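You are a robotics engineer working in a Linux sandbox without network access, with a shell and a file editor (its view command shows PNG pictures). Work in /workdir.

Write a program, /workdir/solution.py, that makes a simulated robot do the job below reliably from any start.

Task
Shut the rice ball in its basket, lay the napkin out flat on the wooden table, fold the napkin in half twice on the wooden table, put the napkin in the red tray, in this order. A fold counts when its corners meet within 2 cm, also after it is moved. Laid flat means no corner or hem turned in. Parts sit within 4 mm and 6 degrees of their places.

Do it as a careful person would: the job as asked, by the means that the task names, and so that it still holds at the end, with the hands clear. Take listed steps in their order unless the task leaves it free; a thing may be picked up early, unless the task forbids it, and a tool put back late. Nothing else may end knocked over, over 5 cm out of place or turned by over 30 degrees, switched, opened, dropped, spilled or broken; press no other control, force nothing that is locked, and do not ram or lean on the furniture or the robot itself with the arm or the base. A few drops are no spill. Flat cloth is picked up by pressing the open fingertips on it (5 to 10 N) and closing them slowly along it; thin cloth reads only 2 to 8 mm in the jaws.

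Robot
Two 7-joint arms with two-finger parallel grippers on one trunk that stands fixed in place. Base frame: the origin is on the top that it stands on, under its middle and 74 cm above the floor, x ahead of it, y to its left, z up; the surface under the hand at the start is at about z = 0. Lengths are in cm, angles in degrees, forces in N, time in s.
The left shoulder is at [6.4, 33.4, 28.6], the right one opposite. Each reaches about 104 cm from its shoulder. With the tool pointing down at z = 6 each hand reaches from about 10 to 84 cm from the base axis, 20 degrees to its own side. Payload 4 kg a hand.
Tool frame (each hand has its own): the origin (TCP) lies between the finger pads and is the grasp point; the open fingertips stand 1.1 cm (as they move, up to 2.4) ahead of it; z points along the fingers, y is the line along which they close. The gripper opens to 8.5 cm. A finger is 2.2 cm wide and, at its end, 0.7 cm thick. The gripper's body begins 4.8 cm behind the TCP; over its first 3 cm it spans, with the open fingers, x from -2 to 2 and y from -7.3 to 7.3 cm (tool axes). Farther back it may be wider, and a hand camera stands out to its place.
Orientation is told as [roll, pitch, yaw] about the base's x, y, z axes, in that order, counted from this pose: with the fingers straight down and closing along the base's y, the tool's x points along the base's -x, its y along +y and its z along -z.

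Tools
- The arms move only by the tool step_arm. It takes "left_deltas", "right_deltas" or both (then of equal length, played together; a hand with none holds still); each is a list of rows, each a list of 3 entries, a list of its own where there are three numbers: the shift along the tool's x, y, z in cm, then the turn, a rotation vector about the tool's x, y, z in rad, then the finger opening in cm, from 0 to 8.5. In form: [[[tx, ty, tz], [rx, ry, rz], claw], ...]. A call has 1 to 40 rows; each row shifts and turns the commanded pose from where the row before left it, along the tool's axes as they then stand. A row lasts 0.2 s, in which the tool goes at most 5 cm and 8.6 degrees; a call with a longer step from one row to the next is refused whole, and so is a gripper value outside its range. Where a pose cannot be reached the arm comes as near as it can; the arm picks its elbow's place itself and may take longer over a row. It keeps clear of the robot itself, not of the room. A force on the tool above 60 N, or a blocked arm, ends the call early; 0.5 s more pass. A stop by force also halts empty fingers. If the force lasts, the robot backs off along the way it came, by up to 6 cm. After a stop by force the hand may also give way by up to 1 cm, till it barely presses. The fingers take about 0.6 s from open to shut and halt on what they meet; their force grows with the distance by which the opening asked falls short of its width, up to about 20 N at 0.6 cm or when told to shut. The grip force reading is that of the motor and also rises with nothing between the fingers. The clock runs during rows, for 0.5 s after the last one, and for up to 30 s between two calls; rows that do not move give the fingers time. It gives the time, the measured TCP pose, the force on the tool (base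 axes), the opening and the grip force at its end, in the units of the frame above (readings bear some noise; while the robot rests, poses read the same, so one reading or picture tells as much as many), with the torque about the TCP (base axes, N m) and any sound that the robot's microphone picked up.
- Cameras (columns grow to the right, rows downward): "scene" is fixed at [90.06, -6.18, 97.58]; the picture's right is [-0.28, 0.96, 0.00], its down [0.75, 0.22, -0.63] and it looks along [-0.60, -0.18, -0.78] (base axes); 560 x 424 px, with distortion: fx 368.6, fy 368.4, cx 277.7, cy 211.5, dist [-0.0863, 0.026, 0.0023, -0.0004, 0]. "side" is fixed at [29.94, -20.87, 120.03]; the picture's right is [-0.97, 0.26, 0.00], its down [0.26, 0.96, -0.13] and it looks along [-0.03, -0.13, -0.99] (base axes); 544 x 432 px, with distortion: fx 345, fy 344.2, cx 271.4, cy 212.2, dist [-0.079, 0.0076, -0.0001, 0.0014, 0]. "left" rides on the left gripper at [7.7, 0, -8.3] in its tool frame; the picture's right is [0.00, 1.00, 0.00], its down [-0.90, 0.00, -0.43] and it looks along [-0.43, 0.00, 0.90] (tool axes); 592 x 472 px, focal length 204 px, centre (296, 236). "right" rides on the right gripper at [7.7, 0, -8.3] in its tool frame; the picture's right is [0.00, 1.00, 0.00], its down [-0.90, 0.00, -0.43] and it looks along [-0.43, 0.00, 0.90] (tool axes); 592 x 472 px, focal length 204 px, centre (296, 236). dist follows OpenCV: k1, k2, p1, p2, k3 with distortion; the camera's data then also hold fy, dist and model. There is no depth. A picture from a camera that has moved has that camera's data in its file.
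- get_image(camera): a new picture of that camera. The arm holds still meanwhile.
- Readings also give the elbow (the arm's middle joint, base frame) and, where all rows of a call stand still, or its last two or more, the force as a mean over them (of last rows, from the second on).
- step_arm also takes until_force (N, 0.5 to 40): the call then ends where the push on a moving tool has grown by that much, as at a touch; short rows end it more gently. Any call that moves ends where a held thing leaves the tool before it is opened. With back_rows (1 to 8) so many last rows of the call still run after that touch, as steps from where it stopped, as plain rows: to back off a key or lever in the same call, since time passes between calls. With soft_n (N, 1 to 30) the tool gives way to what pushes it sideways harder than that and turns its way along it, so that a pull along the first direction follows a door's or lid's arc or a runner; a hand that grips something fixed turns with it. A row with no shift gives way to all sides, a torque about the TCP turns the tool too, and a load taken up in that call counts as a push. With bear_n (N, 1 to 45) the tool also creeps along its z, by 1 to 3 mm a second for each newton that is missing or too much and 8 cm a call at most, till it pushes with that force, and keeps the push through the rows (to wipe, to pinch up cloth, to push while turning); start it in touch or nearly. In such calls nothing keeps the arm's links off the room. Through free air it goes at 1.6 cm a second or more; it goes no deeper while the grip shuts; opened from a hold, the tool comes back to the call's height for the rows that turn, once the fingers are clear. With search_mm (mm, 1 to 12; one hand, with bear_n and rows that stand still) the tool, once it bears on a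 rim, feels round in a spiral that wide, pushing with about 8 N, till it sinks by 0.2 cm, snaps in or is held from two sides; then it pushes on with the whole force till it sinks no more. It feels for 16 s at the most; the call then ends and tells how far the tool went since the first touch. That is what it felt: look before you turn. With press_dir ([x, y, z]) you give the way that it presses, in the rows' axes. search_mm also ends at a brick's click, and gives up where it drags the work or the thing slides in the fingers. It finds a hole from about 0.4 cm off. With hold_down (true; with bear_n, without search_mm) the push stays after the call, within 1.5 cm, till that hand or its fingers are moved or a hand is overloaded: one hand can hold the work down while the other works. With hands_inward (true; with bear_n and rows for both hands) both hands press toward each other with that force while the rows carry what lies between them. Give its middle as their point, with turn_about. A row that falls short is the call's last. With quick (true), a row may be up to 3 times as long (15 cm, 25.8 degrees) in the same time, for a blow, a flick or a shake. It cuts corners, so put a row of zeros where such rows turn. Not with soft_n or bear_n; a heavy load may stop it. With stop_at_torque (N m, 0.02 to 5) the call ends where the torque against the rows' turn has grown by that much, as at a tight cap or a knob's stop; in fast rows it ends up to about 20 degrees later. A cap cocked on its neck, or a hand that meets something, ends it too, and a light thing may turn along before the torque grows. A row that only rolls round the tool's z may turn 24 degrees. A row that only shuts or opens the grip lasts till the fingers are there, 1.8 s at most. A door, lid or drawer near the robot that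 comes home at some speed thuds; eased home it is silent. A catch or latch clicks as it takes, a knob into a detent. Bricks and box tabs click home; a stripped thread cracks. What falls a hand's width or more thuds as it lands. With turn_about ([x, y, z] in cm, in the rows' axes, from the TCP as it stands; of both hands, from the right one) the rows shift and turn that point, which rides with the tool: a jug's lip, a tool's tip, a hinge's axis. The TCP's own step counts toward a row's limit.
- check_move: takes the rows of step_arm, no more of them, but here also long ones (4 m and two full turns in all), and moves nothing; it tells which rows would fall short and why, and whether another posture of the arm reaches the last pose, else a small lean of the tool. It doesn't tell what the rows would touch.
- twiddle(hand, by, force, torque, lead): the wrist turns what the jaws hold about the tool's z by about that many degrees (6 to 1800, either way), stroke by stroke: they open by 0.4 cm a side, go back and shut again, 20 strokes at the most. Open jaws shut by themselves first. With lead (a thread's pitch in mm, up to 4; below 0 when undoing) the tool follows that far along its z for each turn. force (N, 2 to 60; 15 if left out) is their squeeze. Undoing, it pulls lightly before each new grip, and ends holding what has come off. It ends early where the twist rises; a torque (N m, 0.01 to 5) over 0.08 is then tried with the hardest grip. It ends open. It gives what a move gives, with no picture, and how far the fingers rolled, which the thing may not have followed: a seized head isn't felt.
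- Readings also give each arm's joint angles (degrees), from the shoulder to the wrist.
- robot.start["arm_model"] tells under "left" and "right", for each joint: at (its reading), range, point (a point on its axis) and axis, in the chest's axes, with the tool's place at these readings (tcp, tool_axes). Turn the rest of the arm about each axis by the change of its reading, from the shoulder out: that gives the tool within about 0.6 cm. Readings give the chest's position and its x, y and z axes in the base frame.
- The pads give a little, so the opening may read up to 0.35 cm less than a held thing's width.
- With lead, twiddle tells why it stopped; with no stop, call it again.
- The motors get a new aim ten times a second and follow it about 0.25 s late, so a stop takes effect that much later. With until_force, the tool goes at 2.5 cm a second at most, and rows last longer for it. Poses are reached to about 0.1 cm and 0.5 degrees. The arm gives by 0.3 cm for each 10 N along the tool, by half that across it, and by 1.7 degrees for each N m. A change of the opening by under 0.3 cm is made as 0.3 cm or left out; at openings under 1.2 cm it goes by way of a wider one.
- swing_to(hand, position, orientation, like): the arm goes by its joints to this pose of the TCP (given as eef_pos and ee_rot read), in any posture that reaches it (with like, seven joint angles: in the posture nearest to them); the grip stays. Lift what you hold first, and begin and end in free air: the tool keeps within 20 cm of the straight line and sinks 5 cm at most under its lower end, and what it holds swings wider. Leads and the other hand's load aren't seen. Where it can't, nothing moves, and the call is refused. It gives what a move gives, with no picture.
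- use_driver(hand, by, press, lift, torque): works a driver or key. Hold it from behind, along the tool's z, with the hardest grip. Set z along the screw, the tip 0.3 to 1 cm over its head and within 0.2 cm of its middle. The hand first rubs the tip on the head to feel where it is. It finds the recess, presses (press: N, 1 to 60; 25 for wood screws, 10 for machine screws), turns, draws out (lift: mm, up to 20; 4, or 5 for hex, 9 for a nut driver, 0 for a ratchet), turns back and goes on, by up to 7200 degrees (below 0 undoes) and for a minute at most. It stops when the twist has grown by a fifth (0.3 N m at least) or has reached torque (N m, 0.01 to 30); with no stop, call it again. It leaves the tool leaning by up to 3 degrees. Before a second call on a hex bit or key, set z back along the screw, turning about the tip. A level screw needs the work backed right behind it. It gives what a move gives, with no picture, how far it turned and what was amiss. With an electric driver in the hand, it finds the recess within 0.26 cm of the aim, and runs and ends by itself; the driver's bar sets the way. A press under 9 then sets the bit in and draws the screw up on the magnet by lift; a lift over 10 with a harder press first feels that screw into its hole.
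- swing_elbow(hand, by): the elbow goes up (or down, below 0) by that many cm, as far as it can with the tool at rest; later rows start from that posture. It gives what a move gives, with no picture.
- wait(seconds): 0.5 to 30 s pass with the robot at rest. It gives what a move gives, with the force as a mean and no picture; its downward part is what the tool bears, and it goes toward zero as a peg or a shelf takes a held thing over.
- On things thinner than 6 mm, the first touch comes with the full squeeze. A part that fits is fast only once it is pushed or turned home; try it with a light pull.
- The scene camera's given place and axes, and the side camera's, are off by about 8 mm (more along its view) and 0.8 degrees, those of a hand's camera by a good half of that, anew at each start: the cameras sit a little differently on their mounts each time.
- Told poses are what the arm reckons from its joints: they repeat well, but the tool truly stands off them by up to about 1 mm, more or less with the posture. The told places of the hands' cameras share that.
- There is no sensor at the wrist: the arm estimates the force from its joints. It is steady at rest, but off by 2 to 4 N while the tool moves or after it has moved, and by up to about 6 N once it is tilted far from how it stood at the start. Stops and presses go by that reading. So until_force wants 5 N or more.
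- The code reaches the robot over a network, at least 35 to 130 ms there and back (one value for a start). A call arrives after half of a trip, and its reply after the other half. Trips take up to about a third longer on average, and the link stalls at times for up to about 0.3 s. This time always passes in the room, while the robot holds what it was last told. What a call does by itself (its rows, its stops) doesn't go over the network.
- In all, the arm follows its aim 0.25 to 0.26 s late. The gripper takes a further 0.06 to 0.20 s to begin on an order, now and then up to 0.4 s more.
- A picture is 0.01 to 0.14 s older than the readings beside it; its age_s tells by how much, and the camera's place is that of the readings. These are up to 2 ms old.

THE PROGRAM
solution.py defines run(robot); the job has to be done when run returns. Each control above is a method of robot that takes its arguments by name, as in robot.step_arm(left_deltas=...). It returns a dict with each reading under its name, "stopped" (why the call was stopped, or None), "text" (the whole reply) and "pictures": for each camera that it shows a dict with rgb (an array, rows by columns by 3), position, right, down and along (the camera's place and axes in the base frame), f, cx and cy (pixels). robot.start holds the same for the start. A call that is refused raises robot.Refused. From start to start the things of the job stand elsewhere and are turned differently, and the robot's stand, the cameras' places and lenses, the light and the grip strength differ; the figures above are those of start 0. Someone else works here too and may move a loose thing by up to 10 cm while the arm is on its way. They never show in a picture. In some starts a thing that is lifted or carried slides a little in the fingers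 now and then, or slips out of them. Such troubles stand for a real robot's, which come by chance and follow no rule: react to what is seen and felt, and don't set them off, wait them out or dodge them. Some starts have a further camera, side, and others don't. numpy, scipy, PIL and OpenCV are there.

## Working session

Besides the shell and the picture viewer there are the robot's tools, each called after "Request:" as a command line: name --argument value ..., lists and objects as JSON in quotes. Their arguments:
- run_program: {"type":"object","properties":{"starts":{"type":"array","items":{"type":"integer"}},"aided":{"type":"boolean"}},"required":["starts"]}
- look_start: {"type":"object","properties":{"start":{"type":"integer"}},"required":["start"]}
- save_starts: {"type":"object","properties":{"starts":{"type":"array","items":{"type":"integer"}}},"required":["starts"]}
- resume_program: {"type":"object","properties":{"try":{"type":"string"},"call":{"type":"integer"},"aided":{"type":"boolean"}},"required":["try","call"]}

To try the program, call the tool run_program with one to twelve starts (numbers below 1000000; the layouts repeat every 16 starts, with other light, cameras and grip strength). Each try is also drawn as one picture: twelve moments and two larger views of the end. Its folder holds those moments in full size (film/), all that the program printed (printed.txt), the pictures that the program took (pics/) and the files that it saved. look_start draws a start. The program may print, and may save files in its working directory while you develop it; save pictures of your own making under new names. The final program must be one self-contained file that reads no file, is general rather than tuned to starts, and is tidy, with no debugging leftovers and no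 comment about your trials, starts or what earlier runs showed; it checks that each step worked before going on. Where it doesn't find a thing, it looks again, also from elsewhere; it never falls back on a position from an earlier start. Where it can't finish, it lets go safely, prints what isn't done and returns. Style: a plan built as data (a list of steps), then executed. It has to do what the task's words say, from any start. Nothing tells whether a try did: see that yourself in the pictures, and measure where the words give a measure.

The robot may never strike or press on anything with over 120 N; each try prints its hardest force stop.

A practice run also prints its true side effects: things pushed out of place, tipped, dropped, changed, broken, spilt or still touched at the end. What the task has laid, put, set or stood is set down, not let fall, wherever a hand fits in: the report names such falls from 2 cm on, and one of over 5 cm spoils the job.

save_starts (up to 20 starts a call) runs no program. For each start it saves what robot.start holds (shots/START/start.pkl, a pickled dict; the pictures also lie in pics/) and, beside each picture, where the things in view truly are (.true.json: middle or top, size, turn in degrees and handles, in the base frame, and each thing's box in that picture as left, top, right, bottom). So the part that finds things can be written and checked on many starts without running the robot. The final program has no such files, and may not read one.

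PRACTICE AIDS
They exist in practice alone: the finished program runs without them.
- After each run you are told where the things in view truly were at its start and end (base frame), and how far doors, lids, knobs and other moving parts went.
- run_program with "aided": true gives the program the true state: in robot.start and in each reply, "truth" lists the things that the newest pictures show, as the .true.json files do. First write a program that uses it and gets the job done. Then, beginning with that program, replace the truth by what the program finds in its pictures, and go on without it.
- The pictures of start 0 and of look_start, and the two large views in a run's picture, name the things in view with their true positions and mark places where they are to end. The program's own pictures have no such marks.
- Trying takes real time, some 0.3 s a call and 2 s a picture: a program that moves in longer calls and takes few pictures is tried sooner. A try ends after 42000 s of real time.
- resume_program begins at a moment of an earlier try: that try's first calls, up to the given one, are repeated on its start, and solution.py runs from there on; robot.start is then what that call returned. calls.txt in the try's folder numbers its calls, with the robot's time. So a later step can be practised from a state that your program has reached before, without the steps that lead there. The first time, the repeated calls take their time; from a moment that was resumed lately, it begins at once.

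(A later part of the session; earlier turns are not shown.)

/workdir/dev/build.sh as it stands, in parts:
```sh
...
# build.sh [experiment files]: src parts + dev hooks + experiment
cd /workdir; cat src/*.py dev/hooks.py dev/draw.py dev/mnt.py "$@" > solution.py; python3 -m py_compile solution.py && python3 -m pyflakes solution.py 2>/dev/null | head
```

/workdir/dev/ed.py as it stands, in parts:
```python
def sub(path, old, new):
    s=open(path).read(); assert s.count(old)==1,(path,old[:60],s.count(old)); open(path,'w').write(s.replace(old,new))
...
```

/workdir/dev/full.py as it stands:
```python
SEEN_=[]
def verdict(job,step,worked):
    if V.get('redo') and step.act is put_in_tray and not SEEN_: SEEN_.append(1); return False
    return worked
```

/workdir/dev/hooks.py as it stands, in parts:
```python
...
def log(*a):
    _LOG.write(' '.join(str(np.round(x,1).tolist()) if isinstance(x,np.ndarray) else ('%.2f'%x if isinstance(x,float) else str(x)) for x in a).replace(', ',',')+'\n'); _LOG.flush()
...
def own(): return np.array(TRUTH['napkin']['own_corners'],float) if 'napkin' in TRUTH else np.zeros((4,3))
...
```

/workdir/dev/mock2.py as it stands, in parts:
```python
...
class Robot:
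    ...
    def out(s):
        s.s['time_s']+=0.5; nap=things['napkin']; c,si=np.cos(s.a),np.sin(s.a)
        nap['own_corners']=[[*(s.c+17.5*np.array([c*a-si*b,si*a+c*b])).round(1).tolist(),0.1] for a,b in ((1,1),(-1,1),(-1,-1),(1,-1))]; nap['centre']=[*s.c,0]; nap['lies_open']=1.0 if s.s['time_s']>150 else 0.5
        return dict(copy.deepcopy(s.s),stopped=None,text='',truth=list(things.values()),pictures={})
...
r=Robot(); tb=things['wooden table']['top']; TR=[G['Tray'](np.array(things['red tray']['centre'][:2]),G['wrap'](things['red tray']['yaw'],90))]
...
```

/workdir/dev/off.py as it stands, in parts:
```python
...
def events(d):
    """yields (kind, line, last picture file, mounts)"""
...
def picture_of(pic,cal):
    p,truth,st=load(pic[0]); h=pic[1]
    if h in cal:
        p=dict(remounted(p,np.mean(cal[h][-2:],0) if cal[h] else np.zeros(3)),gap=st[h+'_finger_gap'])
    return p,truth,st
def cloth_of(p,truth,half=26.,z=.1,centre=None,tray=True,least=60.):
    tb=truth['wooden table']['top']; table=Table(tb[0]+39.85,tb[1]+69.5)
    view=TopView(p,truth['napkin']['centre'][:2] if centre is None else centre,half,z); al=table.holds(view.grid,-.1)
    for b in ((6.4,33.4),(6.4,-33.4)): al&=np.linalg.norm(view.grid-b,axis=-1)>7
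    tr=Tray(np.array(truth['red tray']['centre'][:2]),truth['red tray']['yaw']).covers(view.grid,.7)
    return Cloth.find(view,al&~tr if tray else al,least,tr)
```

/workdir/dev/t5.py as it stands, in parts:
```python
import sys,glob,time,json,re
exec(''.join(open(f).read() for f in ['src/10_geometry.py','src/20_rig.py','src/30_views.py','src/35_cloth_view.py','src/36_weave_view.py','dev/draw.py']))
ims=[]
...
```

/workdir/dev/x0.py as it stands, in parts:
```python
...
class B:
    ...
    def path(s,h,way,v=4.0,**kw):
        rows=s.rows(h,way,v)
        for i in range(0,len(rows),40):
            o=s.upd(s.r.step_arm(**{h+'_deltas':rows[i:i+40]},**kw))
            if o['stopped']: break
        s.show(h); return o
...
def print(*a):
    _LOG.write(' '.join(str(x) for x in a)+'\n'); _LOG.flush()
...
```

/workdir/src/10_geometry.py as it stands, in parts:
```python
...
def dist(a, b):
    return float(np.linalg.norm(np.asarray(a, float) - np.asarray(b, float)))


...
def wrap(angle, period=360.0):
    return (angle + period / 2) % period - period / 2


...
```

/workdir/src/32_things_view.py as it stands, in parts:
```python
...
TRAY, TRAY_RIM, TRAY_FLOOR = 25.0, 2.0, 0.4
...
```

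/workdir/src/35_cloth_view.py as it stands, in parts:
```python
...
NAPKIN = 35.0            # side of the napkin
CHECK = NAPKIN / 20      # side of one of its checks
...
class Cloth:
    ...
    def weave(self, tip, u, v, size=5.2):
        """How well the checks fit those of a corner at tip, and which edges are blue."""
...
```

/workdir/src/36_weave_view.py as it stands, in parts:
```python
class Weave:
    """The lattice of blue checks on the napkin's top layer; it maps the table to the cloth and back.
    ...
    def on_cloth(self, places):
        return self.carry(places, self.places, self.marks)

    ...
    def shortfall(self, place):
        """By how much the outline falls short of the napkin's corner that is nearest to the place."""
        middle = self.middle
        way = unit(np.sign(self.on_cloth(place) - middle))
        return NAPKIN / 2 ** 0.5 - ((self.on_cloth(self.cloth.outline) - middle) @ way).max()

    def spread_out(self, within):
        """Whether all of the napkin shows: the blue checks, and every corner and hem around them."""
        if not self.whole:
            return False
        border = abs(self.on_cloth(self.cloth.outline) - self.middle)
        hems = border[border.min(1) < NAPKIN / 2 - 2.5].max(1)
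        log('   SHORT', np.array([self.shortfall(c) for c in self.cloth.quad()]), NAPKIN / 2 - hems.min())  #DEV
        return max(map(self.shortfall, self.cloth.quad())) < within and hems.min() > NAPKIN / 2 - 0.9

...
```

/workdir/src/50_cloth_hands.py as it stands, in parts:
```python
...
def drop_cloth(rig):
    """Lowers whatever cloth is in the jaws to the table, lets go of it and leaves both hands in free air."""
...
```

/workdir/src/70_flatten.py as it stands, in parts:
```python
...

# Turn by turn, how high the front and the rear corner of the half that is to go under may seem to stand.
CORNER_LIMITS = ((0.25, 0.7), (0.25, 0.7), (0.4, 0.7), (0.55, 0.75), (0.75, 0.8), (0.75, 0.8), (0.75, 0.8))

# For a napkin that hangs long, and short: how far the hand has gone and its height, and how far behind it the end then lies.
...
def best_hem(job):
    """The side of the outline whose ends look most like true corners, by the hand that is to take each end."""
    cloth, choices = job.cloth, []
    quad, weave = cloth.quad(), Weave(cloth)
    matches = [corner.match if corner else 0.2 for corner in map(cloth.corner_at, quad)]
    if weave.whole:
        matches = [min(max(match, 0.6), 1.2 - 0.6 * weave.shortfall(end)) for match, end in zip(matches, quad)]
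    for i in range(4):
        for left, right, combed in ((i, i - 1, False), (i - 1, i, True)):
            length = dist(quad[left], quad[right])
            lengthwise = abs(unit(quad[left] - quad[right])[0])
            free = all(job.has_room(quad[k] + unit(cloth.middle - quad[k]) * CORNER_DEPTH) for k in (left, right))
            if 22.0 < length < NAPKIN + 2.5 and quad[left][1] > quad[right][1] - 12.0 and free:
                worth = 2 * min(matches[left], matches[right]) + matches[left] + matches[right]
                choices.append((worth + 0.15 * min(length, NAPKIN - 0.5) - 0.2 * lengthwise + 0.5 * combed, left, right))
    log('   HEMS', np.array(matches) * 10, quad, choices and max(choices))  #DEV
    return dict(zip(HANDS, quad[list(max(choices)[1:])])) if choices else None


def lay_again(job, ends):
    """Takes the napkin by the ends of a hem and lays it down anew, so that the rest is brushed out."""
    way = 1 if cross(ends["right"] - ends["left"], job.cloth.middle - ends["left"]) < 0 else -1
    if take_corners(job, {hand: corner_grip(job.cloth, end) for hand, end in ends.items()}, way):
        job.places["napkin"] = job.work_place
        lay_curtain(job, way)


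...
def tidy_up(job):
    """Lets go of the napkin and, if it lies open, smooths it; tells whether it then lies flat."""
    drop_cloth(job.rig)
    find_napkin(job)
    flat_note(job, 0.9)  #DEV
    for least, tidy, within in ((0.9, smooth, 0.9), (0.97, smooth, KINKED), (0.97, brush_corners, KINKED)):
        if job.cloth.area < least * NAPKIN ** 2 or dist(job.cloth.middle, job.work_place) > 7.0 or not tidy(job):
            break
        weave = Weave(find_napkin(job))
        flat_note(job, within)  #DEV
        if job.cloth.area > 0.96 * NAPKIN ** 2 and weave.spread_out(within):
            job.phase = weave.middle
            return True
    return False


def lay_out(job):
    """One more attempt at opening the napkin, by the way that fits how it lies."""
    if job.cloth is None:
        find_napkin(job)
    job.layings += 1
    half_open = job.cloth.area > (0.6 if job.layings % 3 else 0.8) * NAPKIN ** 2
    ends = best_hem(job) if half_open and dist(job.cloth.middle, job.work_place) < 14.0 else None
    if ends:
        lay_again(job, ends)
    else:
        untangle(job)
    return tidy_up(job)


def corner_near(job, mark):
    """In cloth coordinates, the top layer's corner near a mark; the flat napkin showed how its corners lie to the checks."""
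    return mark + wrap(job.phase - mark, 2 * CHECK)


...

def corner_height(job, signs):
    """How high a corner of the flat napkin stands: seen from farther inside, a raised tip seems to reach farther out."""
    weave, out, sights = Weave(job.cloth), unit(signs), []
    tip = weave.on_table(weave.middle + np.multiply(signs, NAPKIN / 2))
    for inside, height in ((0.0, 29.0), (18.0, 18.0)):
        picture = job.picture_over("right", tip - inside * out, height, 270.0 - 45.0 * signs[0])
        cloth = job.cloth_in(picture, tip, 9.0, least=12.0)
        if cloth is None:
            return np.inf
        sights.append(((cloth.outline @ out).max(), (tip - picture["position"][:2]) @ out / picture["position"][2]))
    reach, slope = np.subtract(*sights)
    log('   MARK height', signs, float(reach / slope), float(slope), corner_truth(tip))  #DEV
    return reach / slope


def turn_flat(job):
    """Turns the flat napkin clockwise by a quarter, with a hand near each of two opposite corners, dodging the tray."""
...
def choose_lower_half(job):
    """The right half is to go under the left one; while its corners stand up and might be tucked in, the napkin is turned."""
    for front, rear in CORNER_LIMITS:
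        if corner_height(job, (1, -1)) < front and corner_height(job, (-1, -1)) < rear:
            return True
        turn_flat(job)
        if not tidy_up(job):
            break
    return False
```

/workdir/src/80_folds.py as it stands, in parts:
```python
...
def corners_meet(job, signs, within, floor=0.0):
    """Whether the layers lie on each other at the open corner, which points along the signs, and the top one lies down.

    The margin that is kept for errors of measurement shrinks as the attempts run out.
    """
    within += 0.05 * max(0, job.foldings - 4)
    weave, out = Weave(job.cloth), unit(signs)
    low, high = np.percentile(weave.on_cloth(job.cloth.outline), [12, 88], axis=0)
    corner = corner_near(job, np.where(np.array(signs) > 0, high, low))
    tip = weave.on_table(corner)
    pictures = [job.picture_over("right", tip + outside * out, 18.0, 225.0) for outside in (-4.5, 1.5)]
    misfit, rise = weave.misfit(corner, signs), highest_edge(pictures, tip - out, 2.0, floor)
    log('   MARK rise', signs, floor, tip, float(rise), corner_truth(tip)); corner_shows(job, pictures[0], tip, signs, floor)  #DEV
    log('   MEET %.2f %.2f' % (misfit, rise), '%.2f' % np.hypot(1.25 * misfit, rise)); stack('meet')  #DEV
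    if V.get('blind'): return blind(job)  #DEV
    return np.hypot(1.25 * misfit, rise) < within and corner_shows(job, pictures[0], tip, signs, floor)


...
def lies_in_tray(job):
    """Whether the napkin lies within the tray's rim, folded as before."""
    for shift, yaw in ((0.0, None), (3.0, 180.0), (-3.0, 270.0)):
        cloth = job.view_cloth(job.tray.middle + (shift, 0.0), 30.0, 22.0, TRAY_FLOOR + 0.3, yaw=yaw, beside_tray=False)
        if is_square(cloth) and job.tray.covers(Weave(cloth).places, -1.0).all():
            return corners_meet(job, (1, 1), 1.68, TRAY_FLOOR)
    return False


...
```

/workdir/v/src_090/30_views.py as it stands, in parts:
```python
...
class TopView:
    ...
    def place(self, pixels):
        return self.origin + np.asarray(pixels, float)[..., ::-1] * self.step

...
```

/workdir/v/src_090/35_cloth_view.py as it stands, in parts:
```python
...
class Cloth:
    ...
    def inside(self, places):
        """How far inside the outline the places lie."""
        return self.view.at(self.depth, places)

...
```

```bash
cd /workdir && cp -r src v/src_092 && cat > /tmp/e1.py <<'E'
import sys; sys.path.insert(0,'dev')
from ed import sub,between
F='src/70_flatten.py'
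sub(F,'''# Turn by turn, how high the front and the rear corner of the half that is to go under may seem to stand.
CORNER_LIMITS = ((0.25, 0.7), (0.25, 0.7), (0.4, 0.7), (0.55, 0.75), (0.75, 0.8), (0.75, 0.8), (0.75, 0.8))
''','''# Turn by turn, how much the corner that is to end on top may seem bent.
TOP_BENDS = (0.25, 0.25, 0.3, 0.4, 0.55, 0.75, 0.75, 0.75, 0.75)
''')
sub(F,'''- 0.2 * lengthwise + 0.5 * combed, left''','''+ (0.5 * combed - 0.2) * lengthwise, left''')
sub(F,'''    """Lets go of the napkin and, if it lies open, smooths it; tells whether it then lies flat."""
    drop_cloth(job.rig)
''','''    """Lets go of the napkin and, if it lies open, smooths it; tells whether it then lies flat.

    Much handling leaves kinks that nothing takes out, so it comes to allow for hems that stand up a little.
    """
    kinks = np.clip(0.1 * (job.layings - 6), 0.0, 0.7)
    drop_cloth(job.rig)
''')
sub(F,'weave.spread_out(within):','weave.spread_out(within + kinks, 0.9 + kinks):')
sub(F,'''    """One more attempt at opening the napkin, by the way that fits how it lies."""''',
 '''    """One more attempt at opening the napkin, by the way that fits how it lies; a turn now and then offers other hems."""''')
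sub(F,'''    if ends:
        lay_again(job, ends)
''','''    if job.layings % 4 == 0 and 0.85 < job.cloth.area / NAPKIN ** 2 < 0.97 and dist(job.cloth.middle, job.work_place) < 7.0:
        turn_flat(job)
    elif ends:
        lay_again(job, ends)
''')
sub(F,'''def corner_height(job, signs):
    """How high a corner of the flat napkin stands: seen from farther inside, a raised tip seems to reach farther out."""
''','''def corner_bend(job, signs):
    """How far a corner of the flat napkin is bent.

    Bent down, it falls short of its place. Bent up, it seems to reach farther out when seen from farther inside.
    """
''')
sub(F,'''    return reach / slope
''','''    return max(reach / slope, weave.shortfall(tip) - 0.3)
''')
sub(F,'''    """The right half is to go under the left one; while its corners stand up and might be tucked in, the napkin is turned."""
    for front, rear in CORNER_LIMITS:
        if corner_height(job, (1, -1)) < front and corner_height(job, (-1, -1)) < rear:
''','''    """The right half is to go under the left one; while its corners are bent and might be tucked in, the napkin is turned.

    Its rear corner will not be seen again. The blue and the white corner are stiff enough to lie out even when bent.
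    """
    for limit in TOP_BENDS:
        stiff = np.prod(wrap(job.phase, 2 * CHECK)) > 0
        log('   MARK stiff', stiff, int(np.argmin(own()[:, 0] + own()[:, 1])))  #DEV
        if corner_bend(job, (1, -1)) < limit and corner_bend(job, (-1, -1)) < (1.3 if stiff else 0.15):
''')
W='src/36_weave_view.py'
sub(W,'def spread_out(self, within):','def spread_out(self, corners_within, hems_within):')
sub(W,'< within and hems.min() > NAPKIN / 2 - 0.9','< corners_within and hems.min() > NAPKIN / 2 - hems_within')
sub('dev/hooks.py','spread_out(within)','spread_out(within,0.9)')
G='src/80_folds.py'
sub(G,'''    low, high = np.percentile(weave.on_cloth(job.cloth.outline), [12, 88], axis=0)
    corner = corner_near(job, np.where(np.array(signs) > 0, high, low))
''','''    corner = corner_near(job, weave.on_cloth(job.cloth.middle) + np.multiply(signs, NAPKIN / 4))
''')
sub(G,'''    """Whether the napkin lies within the tray's rim, folded as before."""''',
'''    """Whether the napkin lies within the tray's rim, folded as before; gleams on the tray can make it look too large."""''')
sub(G,'''            return corners_meet(job, (1, 1), 1.68, TRAY_FLOOR)
''','''            if corners_meet(job, (1, 1), 1.68, TRAY_FLOOR):
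                return True
            if cloth.area < 1.08 * (NAPKIN / 2) ** 2:
                break
''')
E
python3 /tmp/e1.py && grep -n "def wrap" -A4 src/10_geometry.py && cat dev/final.sh dev/bv.sh && sed -n 1,60p dev/mock2.py
```

```text
59:def wrap(angle, period=360.0):
60-    return (angle + period / 2) % period - period / 2
61-
62-
63-class Pose(namedtuple("Pose", "p yaw lean")):
#!/bin/bash
cd /workdir; cat src/*.py | grep -v '#DEV$' > solution.py; python3 -m py_compile solution.py; grep -nE "DEV|[^.]log\(|TRUTH" solution.py; python3 dev/lint.py; wc -l solution.py; awk 'length>130' solution.py | wc -l
#!/bin/bash
# bv.sh experiment "dict args"
cd /workdir; echo "V=dict($2)" > dev/var.py; dev/build.sh dev/var.py $1
"""Kinematic stand-in that only exercises code paths: mock.py start"""
import pickle,sys,json,os,copy,numpy as np,cv2
from scipy.spatial.transform import Rotation as R
n=int(sys.argv[1]); src=open('/workdir/solution.py').read()
st=pickle.load(open('/workdir/shots/%d/start.pkl'%n,'rb'))
things={t['name']:t for f in ('scene','left','right') for t in json.load(open('/workdir/shots/%d/pics/000_%s.true.json'%(n,f)))['things']}
os.makedirs('/tmp/mock',exist_ok=True); os.chdir('/tmp/mock'); os.system('rm -f /tmp/mock/*')
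G={}; exec(compile(src,'solution.py','exec'),G)
D=np.diag([-1.,1,-1])
class Robot:
    class Refused(Exception): pass
    def __init__(s):
        s.s={k:v for k,v in st.items() if k!='pictures'}; s.start=dict(st,truth=list(things.values())); s.c=np.array(things['napkin']['centre'][:2]) if not os.environ.get("FLAT") else np.array([35.,-2.]); s.a=0.; s.n=0
        s.arms={h:G['Arm'](st,h) for h in ('left','right')}
    def out(s):
        s.s['time_s']+=0.5; nap=things['napkin']; c,si=np.cos(s.a),np.sin(s.a)
        nap['own_corners']=[[*(s.c+17.5*np.array([c*a-si*b,si*a+c*b])).round(1).tolist(),0.1] for a,b in ((1,1),(-1,1),(-1,-1),(1,-1))]; nap['centre']=[*s.c,0]; nap['lies_open']=1.0 if s.s['time_s']>150 else 0.5
        return dict(copy.deepcopy(s.s),stopped=None,text='',truth=list(things.values()),pictures={})
    def put(s,h,p,M):
        s.s[h+'_eef_pos']=list(map(float,p)); s.s[h+'_ee_rot']=R.from_matrix(M@D).as_euler('xyz',degrees=True).tolist()
        a=s.arms[h]; b=a.bearing(p-M[:,2]*31); yaw=np.degrees(np.arctan2(-M[1,0],-M[0,0])); j=(yaw-b)%360-180
        if abs(j)>172: print('WRIST STOP',h,np.round(p),round(yaw),'call',s.n)
        if np.linalg.norm(p-M[:,2]*31-a.shoulder)<24.5: print('TOO NEAR',h,np.round(p),'call',s.n)
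        s.s[h+'_joint angles']=[0]*6+[j*a.axes[0,2]]; s.s[h+'_elbow']=[*(a.base+0.3*((p-M[:,2]*31)[:2]-a.base)),60]
    def get(s,h): return np.array(s.s[h+'_eef_pos']),R.from_euler('xyz',s.s[h+'_ee_rot'],degrees=True).as_matrix()@D
    def step_arm(s,left_deltas=None,right_deltas=None,**o):
        s.n+=1; json.dumps([left_deltas,right_deltas,o])
        if left_deltas and right_deltas: assert len(left_deltas)==len(right_deltas)
        for h,rows in (('left',left_deltas),('right',right_deltas)):
            if not rows: continue
            assert 1<=len(rows)<=40; p,M=s.get(h)
            for t,r,g in rows:
                assert np.linalg.norm(t)<=5 and np.linalg.norm(r)<=np.radians(8.6) and 0<=g<=8.5,(t,r,g)
                p=p+M@t; M=M@R.from_rotvec(r).as_matrix(); s.put(h,p,M)
                if h=='right' and g==0 and p[2]>40: s.c=np.array([things['wooden table']['top'][0]+19,-4])
            s.s[h+'_finger_gap']=max(g,0.2)
        if 'bear_n' in o: assert 1<=o['bear_n']<=45
        s.s['time_s']+=0.2*len(left_deltas or right_deltas); return s.out()
    def swing_to(s,hand,position,orientation,like=None):
        s.n+=1; print('swing',hand,'call',s.n); s.put(hand,np.array(position),R.from_euler('xyz',orientation,degrees=True).as_matrix()@D); s.s['time_s']+=6; return s.out()
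    def swing_elbow(s,hand,by): s.n+=1; return s.out()
    def wait(s,seconds): s.n+=1; assert seconds>=.5; return s.out()
    def get_image(s,camera):
        s.n+=1; pic=dict(st['pictures'][camera])
        if camera in ('left','right'):
            p,M=s.get(camera); A=np.array([[0,1,0],[-.9026,0,-.4305],[-.4305,0,.9026]])@M.T; c=p+M@[7.7,0,-8.3]
            v,u=np.mgrid[0:472,0:592]; d=np.stack([(u-296)/204,(v-236)/204,np.ones(u.shape)],-1)@A; P=c+d*(-c[2]/np.minimum(d[...,2:],-1e-3))
            q=(P[...,:2]-s.c+17.5)/1.75; ins=(abs(P[...,:2]-s.c)<getattr(s,"half",(17.5,17.5))).all(-1); k=(q//1%2).sum(-1).astype(int)
            im=np.where(ins[...,None],np.array([[235,232,225],[185,185,200],[70,95,175]])[k],[215,175,125]).astype(np.uint8)
            pic.update(rgb=cv2.GaussianBlur(im,(0,0),.7),position=c,right=A[0],down=A[1],along=A[2])
        return dict(s.out(),pictures={camera:pic})
r=Robot(); tb=things['wooden table']['top']; TR=[G['Tray'](np.array(things['red tray']['centre'][:2]),G['wrap'](things['red tray']['yaw'],90))]
P=lambda k:np.array(things[k]['centre'][:2])
G['find_table']=lambda p:G['Table'](tb[0]+39,tb[1]+69.5); G['mount_error']=lambda *a:np.zeros(3)
G['find_tray']=lambda p,t,c,h:TR[0]
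G['find_basket']=lambda *a:P('rice basket')
G['find_ball']=lambda p,t,c,h,foot=.5:P('sticky rice ball' if foot==.5 else 'rice basket')
G['find_lid']=lambda p,t,c,h,foot=.5:P('woven lid' if foot==.5 else 'rice basket')
_step=r.step_arm; HELD=[0]
def step(left_deltas=None,right_deltas=None,**o):
```

```bash
cd /workdir && cat > dev/t87.py <<'E'
exec(open('/workdir/dev/off.py').read())
from multiprocessing import Pool
def work(d):
    par=[]; cor=[]; last=None; sq=None
    for l,pic,cal in events(d):
        if 'SHORT' in l: last=pic
        if 'SQUARE' in l: sq=pic
        if 'ST strip' in l:
            p,truth,st=picture_of(last,cal); w=Weave(cloth_of(p,truth)); c=np.array(truth['napkin']['own_corners'])
            par.append((bool(np.prod(wrap(w.middle,2*CHECK))>0),int(np.argmin(c[:,0]+c[:,1]))%2))
        m=re.match(r'   MARK rise \((-?1),1\) (\S+) (\[.*?\]) ',l)
        if m:
            fl=float(m[2]); s=(int(m[1]),1); tip=np.array(json.loads(m[3]))
            p,truth,st=picture_of(sq,cal); c=cloth_of(p,truth,22.,fl+.3 if fl else .4,tray=not fl); w=Weave(c)
            e=w.on_cloth(c.middle)+np.multiply(s,NAPKIN/4)-w.on_cloth(tip)
            cor.append((float(abs(e).max()),d[5:8]+d[-3:],fl))
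    return par,cor
if __name__=='__main__':
    import collections
    ds=[d for d in sorted(glob.glob('runs/0[89]*_start*')) if int(d[5:8])>=88 and os.path.exists(d+'/log.txt')]
    R=Pool(4).map(work,ds)
    print(collections.Counter(sum((r[0] for r in R),[])))
    C=sorted(sum((r[1] for r in R),[]),reverse=True); print(len(C),[(round(c[0],2),c[1],c[2]) for c in C[:12]])
E
python3 dev/t87.py; dev/final.sh; timeout 600 python3 dev/mock2.py 3 | grep -v "^swing" | tail -8
```

```text
Counter({(True, 0): 36, (False, 1): 26})
115 [(2.83, '092318', 0.4), (1.12, '088243', 0.0), (0.82, '088249', 0.0), (0.8, '088250', 0.0), (0.72, '088242', 0.0), (0.72, '090276', 0.4), (0.71, '088244', 0.0), (0.6, '090275', 0.4), (0.59, '088242', 0.0), (0.57, '092315', 0.4), (0.53, '090275', 0.0), (0.49, '090281', 0.0)]
unused []
2126 solution.py
0Traceback (most recent call last):
  File "/workdir/dev/mock2.py", line 73, in <module>
    rb=Spy(r); job=Job(rb); job.table=Table(tb[0]+39.85,tb[1]+69.5); TR[0]=job.tray=Tray(job.tray_place,0.); G['front_edge']=lambda p,t,b:t.front
       ^^^
NameError: name 'Spy' is not defined
```

```bash
cd /workdir && dev/bv.sh dev/full.py "tmax=1300" && timeout 500 python3 dev/mock2.py 3 | grep -v "^swing" | tail -6; timeout 300 python3 dev/mock.py 3 | grep -v "^swing" | tail -4; dev/final.sh; cp solution.py v/final_093.py
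```

```text
WRIST STOP left [36.  9.  6.] -11 call 140
tray False
clear False
choose True
TURN
done
unused []
2126 solution.py
0
Traceback (most recent call last):
  File "/workdir/dev/mock.py", line 72, in <module>
    G['run'](r); print('done',r.s['time_s'],r.n)
    ~~~~~~~~^^^
  File "solution.py", line 2180, in run
    trouble, undone = execute(job, PLAN)
                      ~~~~~~~^^^^^^^^^^^
  File "solution.py", line 2159, in execute
    worked = step.act(job)
  File "solution.py", line 1273, in put_ball_in_basket
    locate(job, "basket")
    ~~~~~~^^^^^^^^^^^^^^^
  File "solution.py", line 1204, in locate
    place = find_thing(thing, picture, job.table, lookout, 28.0, margin)
  File "solution.py", line 1191, in find_thing
    place = find_lid(picture, table, centre, half, foot, margin)
TypeError: <lambda>() takes from 4 to 5 positional arguments but 6 were given
```

```bash
cd /workdir && sed -i "s/lambda p,t,c,h,foot=.5:/lambda p,t,c,h,foot=.5,m=0:/" dev/mock.py dev/mock2.py && timeout 400 python3 dev/mock.py 3 | grep -v "^swing" | sort | uniq -c | sort -rn | head -6 | cut -c1-250; cmp solution.py v/final_093.py && echo same
```

```text
sameTraceback (most recent call last):
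  File "/workdir/dev/mock.py", line 72, in <module>
    G['run'](r); print('done',r.s['time_s'],r.n)
    ~~~~~~~~^^^
  File "solution.py", line 2121, in run
    trouble, undone = execute(job, PLAN)
                      ~~~~~~~^^^^^^^^^^^
  File "solution.py", line 2105, in execute
    worked = step.act(job)
  File "solution.py", line 1258, in put_ball_in_basket
    locate(job, "basket")
    ~~~~~~^^^^^^^^^^^^^^^
  File "solution.py", line 1191, in locate
    place = find_thing(thing, picture, job.table, lookout, 28.0, margin)
  File "solution.py", line 1176, in find_thing
    return find_ball(picture, table, centre, half, margin=margin)
TypeError: <lambda>() got an unexpected keyword argument 'margin'
```

Request:
run_program --starts '[336,337,338,339,340,341,342,343,344,345,346,347]'

```text
start 336: the program ran to its end; ended at 628 s after 314 calls; force stops 0; side effects: none; picture: runs/093_start336/film.png
truly, at the start (base frame, cm): rice basket middle [42.8, -52.2, 4.0], turned 108.0 degrees; sticky rice ball middle [53.8, -67.6, 2.8], turned 100.0 degrees; woven lid middle [36.8, -77.9, 3.7], turned -43.0 degrees; napkin middle [16.2, -72.6, 1.8], its own corners [[19.8, -67.7, 0.1], [25.5, -76.9, 1.8], [16.2, -82.4, 0.1], [0.8, -65.4, 0.2]], 35% lying open; wooden table top [16.5, -22.5, 0.0], turned -90.0 degrees; rice tray top [35.7, 5.5, 0.4], turned 95.0 degrees; rice board middle [45.1, -74.0, 0.5], turned 78.0 degrees; red tray middle [35.7, 5.5, 1.0], turned 95.0 degrees
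truly, at the end (base frame, cm): rice basket middle [42.6, -52.2, 4.0], turned 107.0 degrees; sticky rice ball middle [41.8, -52.0, 5.6], turned 102.0 degrees; woven lid middle [42.7, -52.1, 7.6], turned -39.0 degrees; napkin middle [36.5, 5.7, 0.7], its own corners [[44.2, 14.8, 0.8], [44.5, 14.7, 0.6], [44.2, 15.1, 0.5], [44.3, 13.6, 1.0]], 26% lying open; wooden table top [16.5, -22.5, 0.0], turned -90.0 degrees; rice tray top [35.6, 5.3, 0.4], turned 95.0 degrees; red tray middle [35.6, 5.3, 1.0], turned 95.0 degrees
Not yet: lay the napkin out flat.
Not yet: lay the napkin out flat.
The job is done.

start 337: the program ran to its end; ended at 602 s after 297 calls; force stops 0; side effects: none; picture: runs/093_start337/film.png
truly, at the start (base frame, cm): rice basket middle [45.5, -45.8, 4.0], turned -148.0 degrees; sticky rice ball middle [55.3, -66.9, 2.2], turned -6.0 degrees; woven lid middle [43.1, -77.4, 3.6], turned -57.0 degrees; napkin middle [18.8, -71.6, 1.8], its own corners [[21.5, -67.8, 0.1], [28.6, -72.0, 2.2], [21.7, -83.9, 0.1], [6.1, -66.1, 0.1]], 37% lying open; wooden table top [16.5, -17.5, 0.0], turned -90.0 degrees; rice tray top [38.3, 9.1, 0.4], turned 78.0 degrees; red tray middle [38.3, 9.1, 1.0], turned 78.0 degrees; rice board middle [47.2, -65.7, 0.5], turned 82.0 degrees
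truly, at the end (base frame, cm): rice basket middle [45.5, -45.8, 4.0], turned -148.0 degrees; sticky rice ball middle [45.1, -45.7, 5.6], turned -7.0 degrees; woven lid middle [45.4, -45.8, 7.6], turned -58.0 degrees; napkin middle [38.7, 8.9, 0.7], its own corners [[48.4, 15.8, 0.5], [48.6, 15.9, 0.7], [48.2, 16.7, 0.6], [48.3, 15.1, 0.6]], 26% lying open; wooden table top [16.5, -17.5, 0.0], turned -90.0 degrees; rice tray top [38.0, 9.1, 0.4], turned 78.0 degrees; red tray middle [38.0, 9.1, 1.0], turned 78.0 degrees; rice board middle [47.2, -65.7, 0.5], turned 82.0 degrees
Not yet: lay the napkin out flat.
The job is done.

start 338: the program ran to its end; ended at 2936 s after 1352 calls; force stops 0; side effects: none; picture: runs/093_start338/film.png
truly, at the start (base frame, cm): rice basket middle [43.6, -55.7, 4.0], turned 107.0 degrees; sticky rice ball middle [36.9, -66.2, 2.2], turned 1.0 degrees; woven lid middle [37.5, -85.1, 3.6], turned 150.0 degrees; napkin middle [15.5, -86.2, 1.7], its own corners [[20.6, -82.9, 0.1], [25.5, -90.4, 0.8], [16.0, -95.5, 0.1], [3.2, -81.4, 0.1]], 33% lying open; wooden table top [16.5, -27.5, 0.0], turned -90.0 degrees; rice tray top [37.8, -6.6, 0.4], turned 113.0 degrees; red tray middle [37.8, -6.6, 1.0], turned 113.0 degrees
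truly, at the end (base frame, cm): rice basket middle [43.6, -55.7, 4.0], turned 107.0 degrees; sticky rice ball middle [43.7, -55.7, 5.6], turned 0.0 degrees; woven lid middle [43.7, -55.7, 7.6], turned 149.0 degrees; napkin middle [37.5, -7.0, 0.7], its own corners [[41.5, 4.3, 0.7], [41.1, 2.5, 0.7], [42.2, 4.0, 0.6], [41.7, 3.6, 0.9]], 26% lying open; wooden table top [16.5, -27.5, 0.0], turned -90.0 degrees; rice tray top [37.3, -6.9, 0.4], turned 114.0 degrees; red tray middle [37.3, -6.9, 1.0], turned 114.0 degrees
Not yet: check both folds.
Not yet: lay the napkin out flat.
Not yet: lay the napkin out flat.
Not yet: lay the napkin out flat.
Not yet: check both folds.
Not yet: lay the napkin out flat.
Not yet: lay the napkin out flat.
Not yet: lay the napkin out flat.
Not yet: turn the napkin's open side to the front.
Not yet: lay the napkin out flat.
Not yet: lay the napkin out flat.
Not yet: lay the napkin out flat.
Not yet: lay the napkin out flat.
Not yet: fold the napkin in half.
Not yet: lay the napkin out flat.
Not yet: lay the napkin out flat.
The job is done.

start 339: the program ran to its end; ended at 1283 s after 634 calls; force stops 0; side effects: none; picture: runs/093_start339/film.png
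truly, at the start (base frame, cm): rice basket middle [45.6, -49.8, 4.0], turned -93.0 degrees; sticky rice ball middle [44.6, -64.0, 3.2], turned -109.0 degrees; woven lid middle [38.7, -77.8, 3.9], turned 124.0 degrees; napkin middle [20.2, -77.7, 1.7], its own corners [[24.9, -76.5, 0.1], [29.3, -81.7, 1.8], [21.9, -93.3, 0.1], [5.9, -72.1, 0.1]], 34% lying open; wooden table top [16.5, -22.5, 0.0], turned -90.0 degrees; rice tray top [35.6, 5.2, 0.4], turned 79.0 degrees; red tray middle [35.6, 5.2, 1.0], turned 79.0 degrees; rice board middle [41.5, -69.5, 0.5], turned 90.0 degrees
truly, at the end (base frame, cm): rice basket middle [45.6, -49.7, 4.0], turned -93.0 degrees; sticky rice ball middle [45.6, -49.7, 5.6], turned -109.0 degrees; woven lid middle [45.5, -49.7, 7.6], turned 126.0 degrees; napkin middle [36.1, 5.6, 0.7], its own corners [[45.7, 12.1, 0.6], [45.8, 13.3, 0.5], [45.6, 13.3, 0.9], [45.4, 11.8, 0.5]], 26% lying open; wooden table top [16.5, -22.5, 0.0], turned -90.0 degrees; rice tray top [35.2, 5.8, 0.4], turned 79.0 degrees; red tray middle [35.2, 5.8, 1.0], turned 79.0 degrees; rice board middle [41.5, -69.5, 0.5], turned 90.0 degrees
Not yet: see that the corners that will go under lie flat.
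The job is done.

start 340: the program ran to its end; ended at 824 s after 429 calls; force stops 0; side effects: none; picture: runs/093_start340/film.png
truly, at the start (base frame, cm): rice basket middle [45.1, -48.1, 4.0], turned -150.0 degrees; sticky rice ball middle [50.7, -67.6, 3.2], turned 161.0 degrees; woven lid middle [36.2, -75.2, 3.6], turned -65.0 degrees; napkin middle [14.9, -74.9, 1.8], its own corners [[19.9, -73.4, 0.1], [23.1, -81.4, 1.1], [11.8, -81.0, 0.1], [7.8, -62.1, 0.1]], 28% lying open; wooden table top [16.5, -22.5, 0.0], turned -90.0 degrees; rice tray top [36.0, -0.3, 0.4], turned 78.0 degrees; rice board middle [46.0, -71.7, 0.5], turned 74.0 degrees; red tray middle [36.0, -0.3, 1.0], turned 78.0 degrees
truly, at the end (base frame, cm): rice basket middle [45.3, -48.1, 4.0], turned -150.0 degrees; sticky rice ball middle [45.3, -48.1, 5.6], turned 160.0 degrees; woven lid middle [45.2, -48.1, 7.6], turned -64.0 degrees; napkin middle [36.7, 0.0, 0.7], its own corners [[46.3, 7.2, 0.6], [46.2, 6.5, 1.3], [46.4, 7.4, 1.1], [46.4, 6.6, 0.5]], 26% lying open; wooden table top [16.5, -22.5, 0.0], turned -90.0 degrees; rice tray top [35.9, -0.3, 0.4], turned 79.0 degrees; red tray middle [35.9, -0.3, 1.0], turned 79.0 degrees; rice board middle [46.0, -71.7, 0.5], turned 74.0 degrees
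Not yet: lay the napkin out flat.
Not yet: lay the napkin out flat.
Not yet: lay the napkin out flat.
Not yet: lay the napkin out flat.
Not yet: lay the napkin out flat.
The job is done.

start 341: the program ran to its end; ended at 520 s after 266 calls; force stops 0; side effects: none; picture: runs/093_start341/film.png
truly, at the start (base frame, cm): rice basket middle [50.1, -52.0, 4.0], turned 79.0 degrees; sticky rice ball middle [44.7, -42.6, 2.2], turned 94.0 degrees; woven lid middle [44.7, -75.7, 4.0], turned -74.0 degrees; napkin middle [19.9, -77.2, 1.8], its own corners [[23.6, -72.8, 0.1], [30.3, -80.8, 1.0], [21.9, -85.2, 0.1], [5.3, -68.8, 0.1]], 34% lying open; wooden table top [16.5, -22.5, 0.0], turned -90.0 degrees; rice tray top [33.1, 2.4, 0.4], turned 67.0 degrees; rice board middle [43.1, -69.9, 0.5], turned 85.0 degrees; red tray middle [33.1, 2.4, 1.0], turned 67.0 degrees
truly, at the end (base frame, cm): rice basket middle [44.8, -50.5, 4.0], turned 78.0 degrees; sticky rice ball middle [44.6, -50.6, 5.6], turned 96.0 degrees; woven lid middle [44.8, -50.5, 7.6], turned -73.0 degrees; napkin middle [33.9, 2.3, 0.7], its own corners [[44.4, 6.4, 0.6], [45.0, 7.1, 1.2], [45.0, 6.7, 1.1], [44.5, 6.7, 0.5]], 26% lying open; wooden table top [16.5, -22.5, 0.0], turned -90.0 degrees; rice tray top [32.9, 2.6, 0.4], turned 67.0 degrees; red tray middle [32.9, 2.6, 1.0], turned 67.0 degrees; rice board middle [43.1, -69.9, 0.5], turned 85.0 degrees
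The job is done.

start 342: the program ran to its end; ended at 572 s after 302 calls; force stops 0; side effects: none; picture: runs/093_start342/film.png
truly, at the start (base frame, cm): rice basket middle [46.8, -57.5, 4.0], turned 9.0 degrees; sticky rice ball middle [45.7, -91.1, 2.7], turned 2.0 degrees; woven lid middle [34.7, -87.6, 3.5], turned 172.0 degrees; napkin middle [17.7, -86.9, 1.8], its own corners [[21.8, -85.5, 0.1], [27.7, -91.3, 1.3], [16.7, -94.3, 0.1], [7.3, -73.9, 0.1]], 34% lying open; wooden table top [16.5, -27.5, 0.0], turned -90.0 degrees; rice tray top [37.0, -2.8, 0.4], turned 107.0 degrees; red tray middle [37.0, -2.8, 1.0], turned 107.0 degrees
truly, at the end (base frame, cm): rice basket middle [46.7, -57.4, 4.0], turned 10.0 degrees; sticky rice ball middle [46.2, -56.7, 5.6], turned -1.0 degrees; woven lid middle [46.7, -57.6, 7.6], turned 67.0 degrees; napkin middle [37.2, -3.0, 0.6], its own corners [[42.9, 7.5, 0.9], [42.4, 7.9, 0.5], [42.5, 7.5, 0.5], [42.6, 7.2, 1.3]], 26% lying open; wooden table top [16.5, -27.5, 0.0], turned -90.0 degrees; rice tray top [36.9, -3.1, 0.4], turned 106.0 degrees; red tray middle [36.9, -3.1, 1.0], turned 106.0 degrees
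Not yet: put the lid on the basket.
The job is done.

start 343: the program ran to its end; ended at 582 s after 300 calls; force stops 0; side effects: none; picture: runs/093_start343/film.png
truly, at the start (base frame, cm): rice basket middle [46.9, -50.3, 4.0], turned -159.0 degrees; sticky rice ball middle [43.5, -64.8, 3.2], turned -84.0 degrees; woven lid middle [37.4, -82.7, 3.6], turned 156.0 degrees; napkin middle [11.8, -75.6, 1.5], its own corners [[15.7, -74.7, 0.1], [19.5, -83.1, 0.9], [7.5, -87.1, 0.1], [5.0, -62.4, 0.1]], 31% lying open; wooden table top [16.5, -22.5, 0.0], turned -90.0 degrees; rice tray top [33.0, 5.8, 0.4], turned 71.0 degrees; rice board middle [44.2, -73.2, 0.5], turned 76.0 degrees; red tray middle [33.0, 5.8, 1.0], turned 71.0 degrees
truly, at the end (base frame, cm): rice basket middle [47.1, -50.3, 4.0], turned -159.0 degrees; sticky rice ball middle [46.9, -50.2, 5.6], turned -82.0 degrees; woven lid middle [47.2, -50.4, 7.6], turned 157.0 degrees; napkin middle [32.8, 5.8, 0.7], its own corners [[43.1, 12.6, 0.5], [42.7, 11.2, 0.5], [42.2, 11.8, 0.5], [43.1, 12.0, 0.5]], 26% lying open; wooden table top [16.5, -22.5, 0.0], turned -90.0 degrees; rice tray top [32.4, 6.0, 0.4], turned 72.0 degrees; red tray middle [32.4, 6.0, 1.0], turned 72.0 degrees; rice board middle [44.2, -73.2, 0.5], turned 76.0 degrees
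Not yet: lay the napkin out flat.
The job is done.

start 344: the program ran to its end; ended at 1854 s after 860 calls; force stops 0; side effects: none; picture: runs/093_start344/film.png
truly, at the start (base frame, cm): rice basket middle [43.1, -49.0, 4.0], turned 123.0 degrees; sticky rice ball middle [48.7, -63.7, 3.2], turned 20.0 degrees; woven lid middle [40.3, -83.8, 3.6], turned 51.0 degrees; napkin middle [21.2, -77.9, 1.6], its own corners [[25.7, -77.8, 0.1], [26.7, -87.9, 1.8], [17.1, -89.8, 0.1], [12.7, -62.8, 0.3]], 36% lying open; wooden table top [16.5, -22.5, 0.0], turned -90.0 degrees; rice tray top [35.8, 3.7, 0.4], turned 58.0 degrees; rice board middle [43.3, -70.4, 0.5], turned 82.0 degrees; red tray middle [35.8, 3.7, 1.0], turned 58.0 degrees
truly, at the end (base frame, cm): rice basket middle [49.8, -42.1, 4.0], turned 125.0 degrees; sticky rice ball middle [49.7, -42.1, 5.6], turned 25.0 degrees; woven lid middle [49.8, -42.1, 7.6], turned 60.0 degrees; napkin middle [36.1, 3.9, 0.6], its own corners [[47.5, 7.2, 0.8], [47.5, 6.3, 0.6], [47.7, 6.4, 0.5], [47.5, 6.9, 1.0]], 26% lying open; wooden table top [16.5, -22.5, 0.0], turned -90.0 degrees; rice tray top [35.6, 3.8, 0.4], turned 58.0 degrees; red tray middle [35.6, 3.8, 1.0], turned 58.0 degrees; rice board middle [43.3, -70.3, 0.5], turned 82.0 degrees
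Not yet: lay the napkin out flat.
Not yet: lay the napkin out flat.
Not yet: lay the napkin out flat.
Not yet: lay the napkin out flat.
Not yet: see that the corners that will go under lie flat.
Not yet: fold the napkin in half again.
The job is done.

start 345: the program ran to its end; ended at 576 s after 288 calls; force stops 0; side effects: none; picture: runs/093_start345/film.png
truly, at the start (base frame, cm): rice basket middle [47.6, -50.3, 4.0], turned 71.0 degrees; sticky rice ball middle [34.3, -62.6, 2.8], turned 140.0 degrees; woven lid middle [42.9, -81.6, 3.7], turned -61.0 degrees; napkin middle [22.9, -78.9, 1.9], its own corners [[25.2, -76.0, 0.1], [30.3, -81.4, 0.1], [21.2, -89.6, 0.1], [10.5, -69.2, 0.1]], 33% lying open; wooden table top [16.5, -22.5, 0.0], turned -90.0 degrees; rice tray top [39.4, 4.1, 0.4], turned 102.0 degrees; rice board middle [41.2, -69.9, 0.5], turned 90.0 degrees; red tray middle [39.4, 4.1, 1.0], turned 102.0 degrees
truly, at the end (base frame, cm): rice basket middle [48.0, -50.2, 4.0], turned 74.0 degrees; sticky rice ball middle [48.8, -50.1, 5.6], turned 145.0 degrees; woven lid middle [47.9, -50.3, 7.6], turned -61.0 degrees; napkin middle [39.5, 4.2, 0.6], its own corners [[46.0, 14.2, 0.5], [45.5, 14.3, 0.8], [45.7, 14.3, 0.7], [46.0, 14.4, 0.5]], 26% lying open; wooden table top [16.5, -22.5, 0.0], turned -90.0 degrees; rice tray top [39.1, 3.9, 0.4], turned 102.0 degrees; red tray middle [39.1, 3.9, 1.0], turned 102.0 degrees; rice board middle [41.2, -69.9, 0.5], turned 90.0 degrees
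The job is done.

start 346: the program ran to its end; ended at 621 s after 322 calls; force stops 0; side effects: none; picture: runs/093_start346/film.png
truly, at the start (base frame, cm): rice basket middle [46.6, -53.6, 4.0], turned -172.0 degrees; sticky rice ball middle [38.7, -68.2, 2.3], turned -171.0 degrees; woven lid middle [38.1, -87.2, 3.6], turned -131.0 degrees; napkin middle [19.5, -83.9, 1.7], its own corners [[22.6, -81.3, 0.1], [30.0, -86.2, 1.6], [20.4, -93.1, 0.1], [5.0, -76.0, 0.1]], 32% lying open; wooden table top [16.5, -27.5, 0.0], turned -90.0 degrees; rice tray top [39.9, -0.4, 0.4], turned 92.0 degrees; red tray middle [39.9, -0.4, 1.0], turned 92.0 degrees
truly, at the end (base frame, cm): rice basket middle [47.3, -53.6, 4.0], turned -172.0 degrees; sticky rice ball middle [47.4, -53.6, 5.6], turned -163.0 degrees; woven lid middle [47.3, -53.7, 7.6], turned -127.0 degrees; napkin middle [40.2, -0.3, 0.6], its own corners [[48.1, 8.4, 1.1], [47.7, 9.2, 1.2], [47.7, 9.4, 0.7], [47.6, 9.1, 0.5]], 26% lying open; wooden table top [16.5, -27.5, 0.0], turned -90.0 degrees; rice tray top [39.4, -0.4, 0.4], turned 92.0 degrees; red tray middle [39.4, -0.4, 1.0], turned 92.0 degrees
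Not yet: put the rice ball in the basket.
Not yet: lay the napkin out flat.
The job is done.

start 347: the program ran to its end; ended at 788 s after 397 calls; force stops 0; side effects: none; picture: runs/093_start347/film.png
truly, at the start (base frame, cm): rice basket middle [43.1, -51.7, 4.0], turned 162.0 degrees; sticky rice ball middle [46.4, -71.5, 2.2], turned 29.0 degrees; woven lid middle [33.0, -87.1, 3.6], turned -70.0 degrees; napkin middle [10.0, -80.6, 1.8], its own corners [[14.1, -78.3, 0.1], [18.7, -86.1, 0.8], [10.5, -91.1, 0.1], [-2.4, -70.8, 0.1]], 28% lying open; wooden table top [11.5, -27.5, 0.0], turned -90.0 degrees; rice tray top [31.5, -5.9, 0.4], turned 81.0 degrees; red tray middle [31.5, -5.9, 1.0], turned 81.0 degrees; rice board middle [38.6, -76.8, 0.5], turned 96.0 degrees
truly, at the end (base frame, cm): rice basket middle [43.1, -51.6, 4.0], turned 163.0 degrees; sticky rice ball middle [43.0, -51.4, 5.6], turned 28.0 degrees; woven lid middle [43.0, -51.6, 7.6], turned -67.0 degrees; napkin middle [31.3, -6.1, 0.6], its own corners [[41.0, 0.9, 0.5], [41.3, 0.9, 0.5], [40.9, 1.0, 0.8], [40.3, 0.9, 1.3]], 26% lying open; wooden table top [11.5, -27.5, 0.0], turned -90.0 degrees; rice tray top [31.1, -6.0, 0.4], turned 81.0 degrees; red tray middle [31.1, -6.0, 1.0], turned 81.0 degrees
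Not yet: lay the napkin out flat.
Not yet: lay the napkin out flat.
The job is done.
```

```bash
cd /workdir && cat > dev/t88.py <<'E'
import numpy as np
from itertools import combinations
D={336:([42.6,-52.2],[42.7,-52.1],[[44.2,14.8,0.8],[44.5,14.7,0.6],[44.2,15.1,0.5],[44.3,13.6,1.0]]),
337:([45.5,-45.8],[45.4,-45.8],[[48.4,15.8,0.5],[48.6,15.9,0.7],[48.2,16.7,0.6],[48.3,15.1,0.6]]),
338:([43.6,-55.7],[43.7,-55.7],[[41.5,4.3,0.7],[41.1,2.5,0.7],[42.2,4.0,0.6],[41.7,3.6,0.9]]),
339:([45.6,-49.7],[45.5,-49.7],[[45.7,12.1,0.6],[45.8,13.3,0.5],[45.6,13.3,0.9],[45.4,11.8,0.5]]),
340:([45.3,-48.1],[45.2,-48.1],[[46.3,7.2,0.6],[46.2,6.5,1.3],[46.4,7.4,1.1],[46.4,6.6,0.5]]),
341:([44.8,-50.5],[44.8,-50.5],[[44.4,6.4,0.6],[45.0,7.1,1.2],[45.0,6.7,1.1],[44.5,6.7,0.5]]),
342:([46.7,-57.4],[46.7,-57.6],[[42.9,7.5,0.9],[42.4,7.9,0.5],[42.5,7.5,0.5],[42.6,7.2,1.3]]),
343:([47.1,-50.3],[47.2,-50.4],[[43.1,12.6,0.5],[42.7,11.2,0.5],[42.2,11.8,0.5],[43.1,12.0,0.5]]),
344:([49.8,-42.1],[49.8,-42.1],[[47.5,7.2,0.8],[47.5,6.3,0.6],[47.7,6.4,0.5],[47.5,6.9,1.0]]),
345:([48.0,-50.2],[47.9,-50.3],[[46.0,14.2,0.5],[45.5,14.3,0.8],[45.7,14.3,0.7],[46.0,14.4,0.5]]),
346:([47.3,-53.6],[47.3,-53.7],[[48.1,8.4,1.1],[47.7,9.2,1.2],[47.7,9.4,0.7],[47.6,9.1,0.5]]),
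347:([43.1,-51.6],[43.0,-51.6],[[41.0,0.9,0.5],[41.3,0.9,0.5],[40.9,1.0,0.8],[40.3,0.9,1.3]])}
for s,(b,l,c) in D.items():
    print(s,'lid off %.2f'%np.linalg.norm(np.subtract(b,l)),'corners %.2f'%max(np.linalg.norm(np.subtract(p,q)) for p,q in combinations(c,2)))
E
python3 dev/t88.py; ls runs/093_start342; head -5 runs/093_start342/calls.txt
```

```text
336 lid off 0.14 corners 1.58
337 lid off 0.10 corners 1.60
338 lid off 0.10 corners 1.86
339 lid off 0.10 corners 1.57
340 lid off 0.10 corners 1.00
341 lid off 0.00 corners 1.10
342 lid off 0.20 corners 1.08
343 lid off 0.14 corners 1.46
344 lid off 0.00 corners 0.92
345 lid off 0.14 corners 0.59
346 lid off 0.10 corners 1.15
347 lid off 0.10 corners 1.28
calls.txt
film
film.png
pics
printed.txt
solution.py
1 3.5 s step_arm
2 3.6 s get_image
3 4.8 s step_arm
4 4.8 s get_image
5 8.1 s swing_to
```

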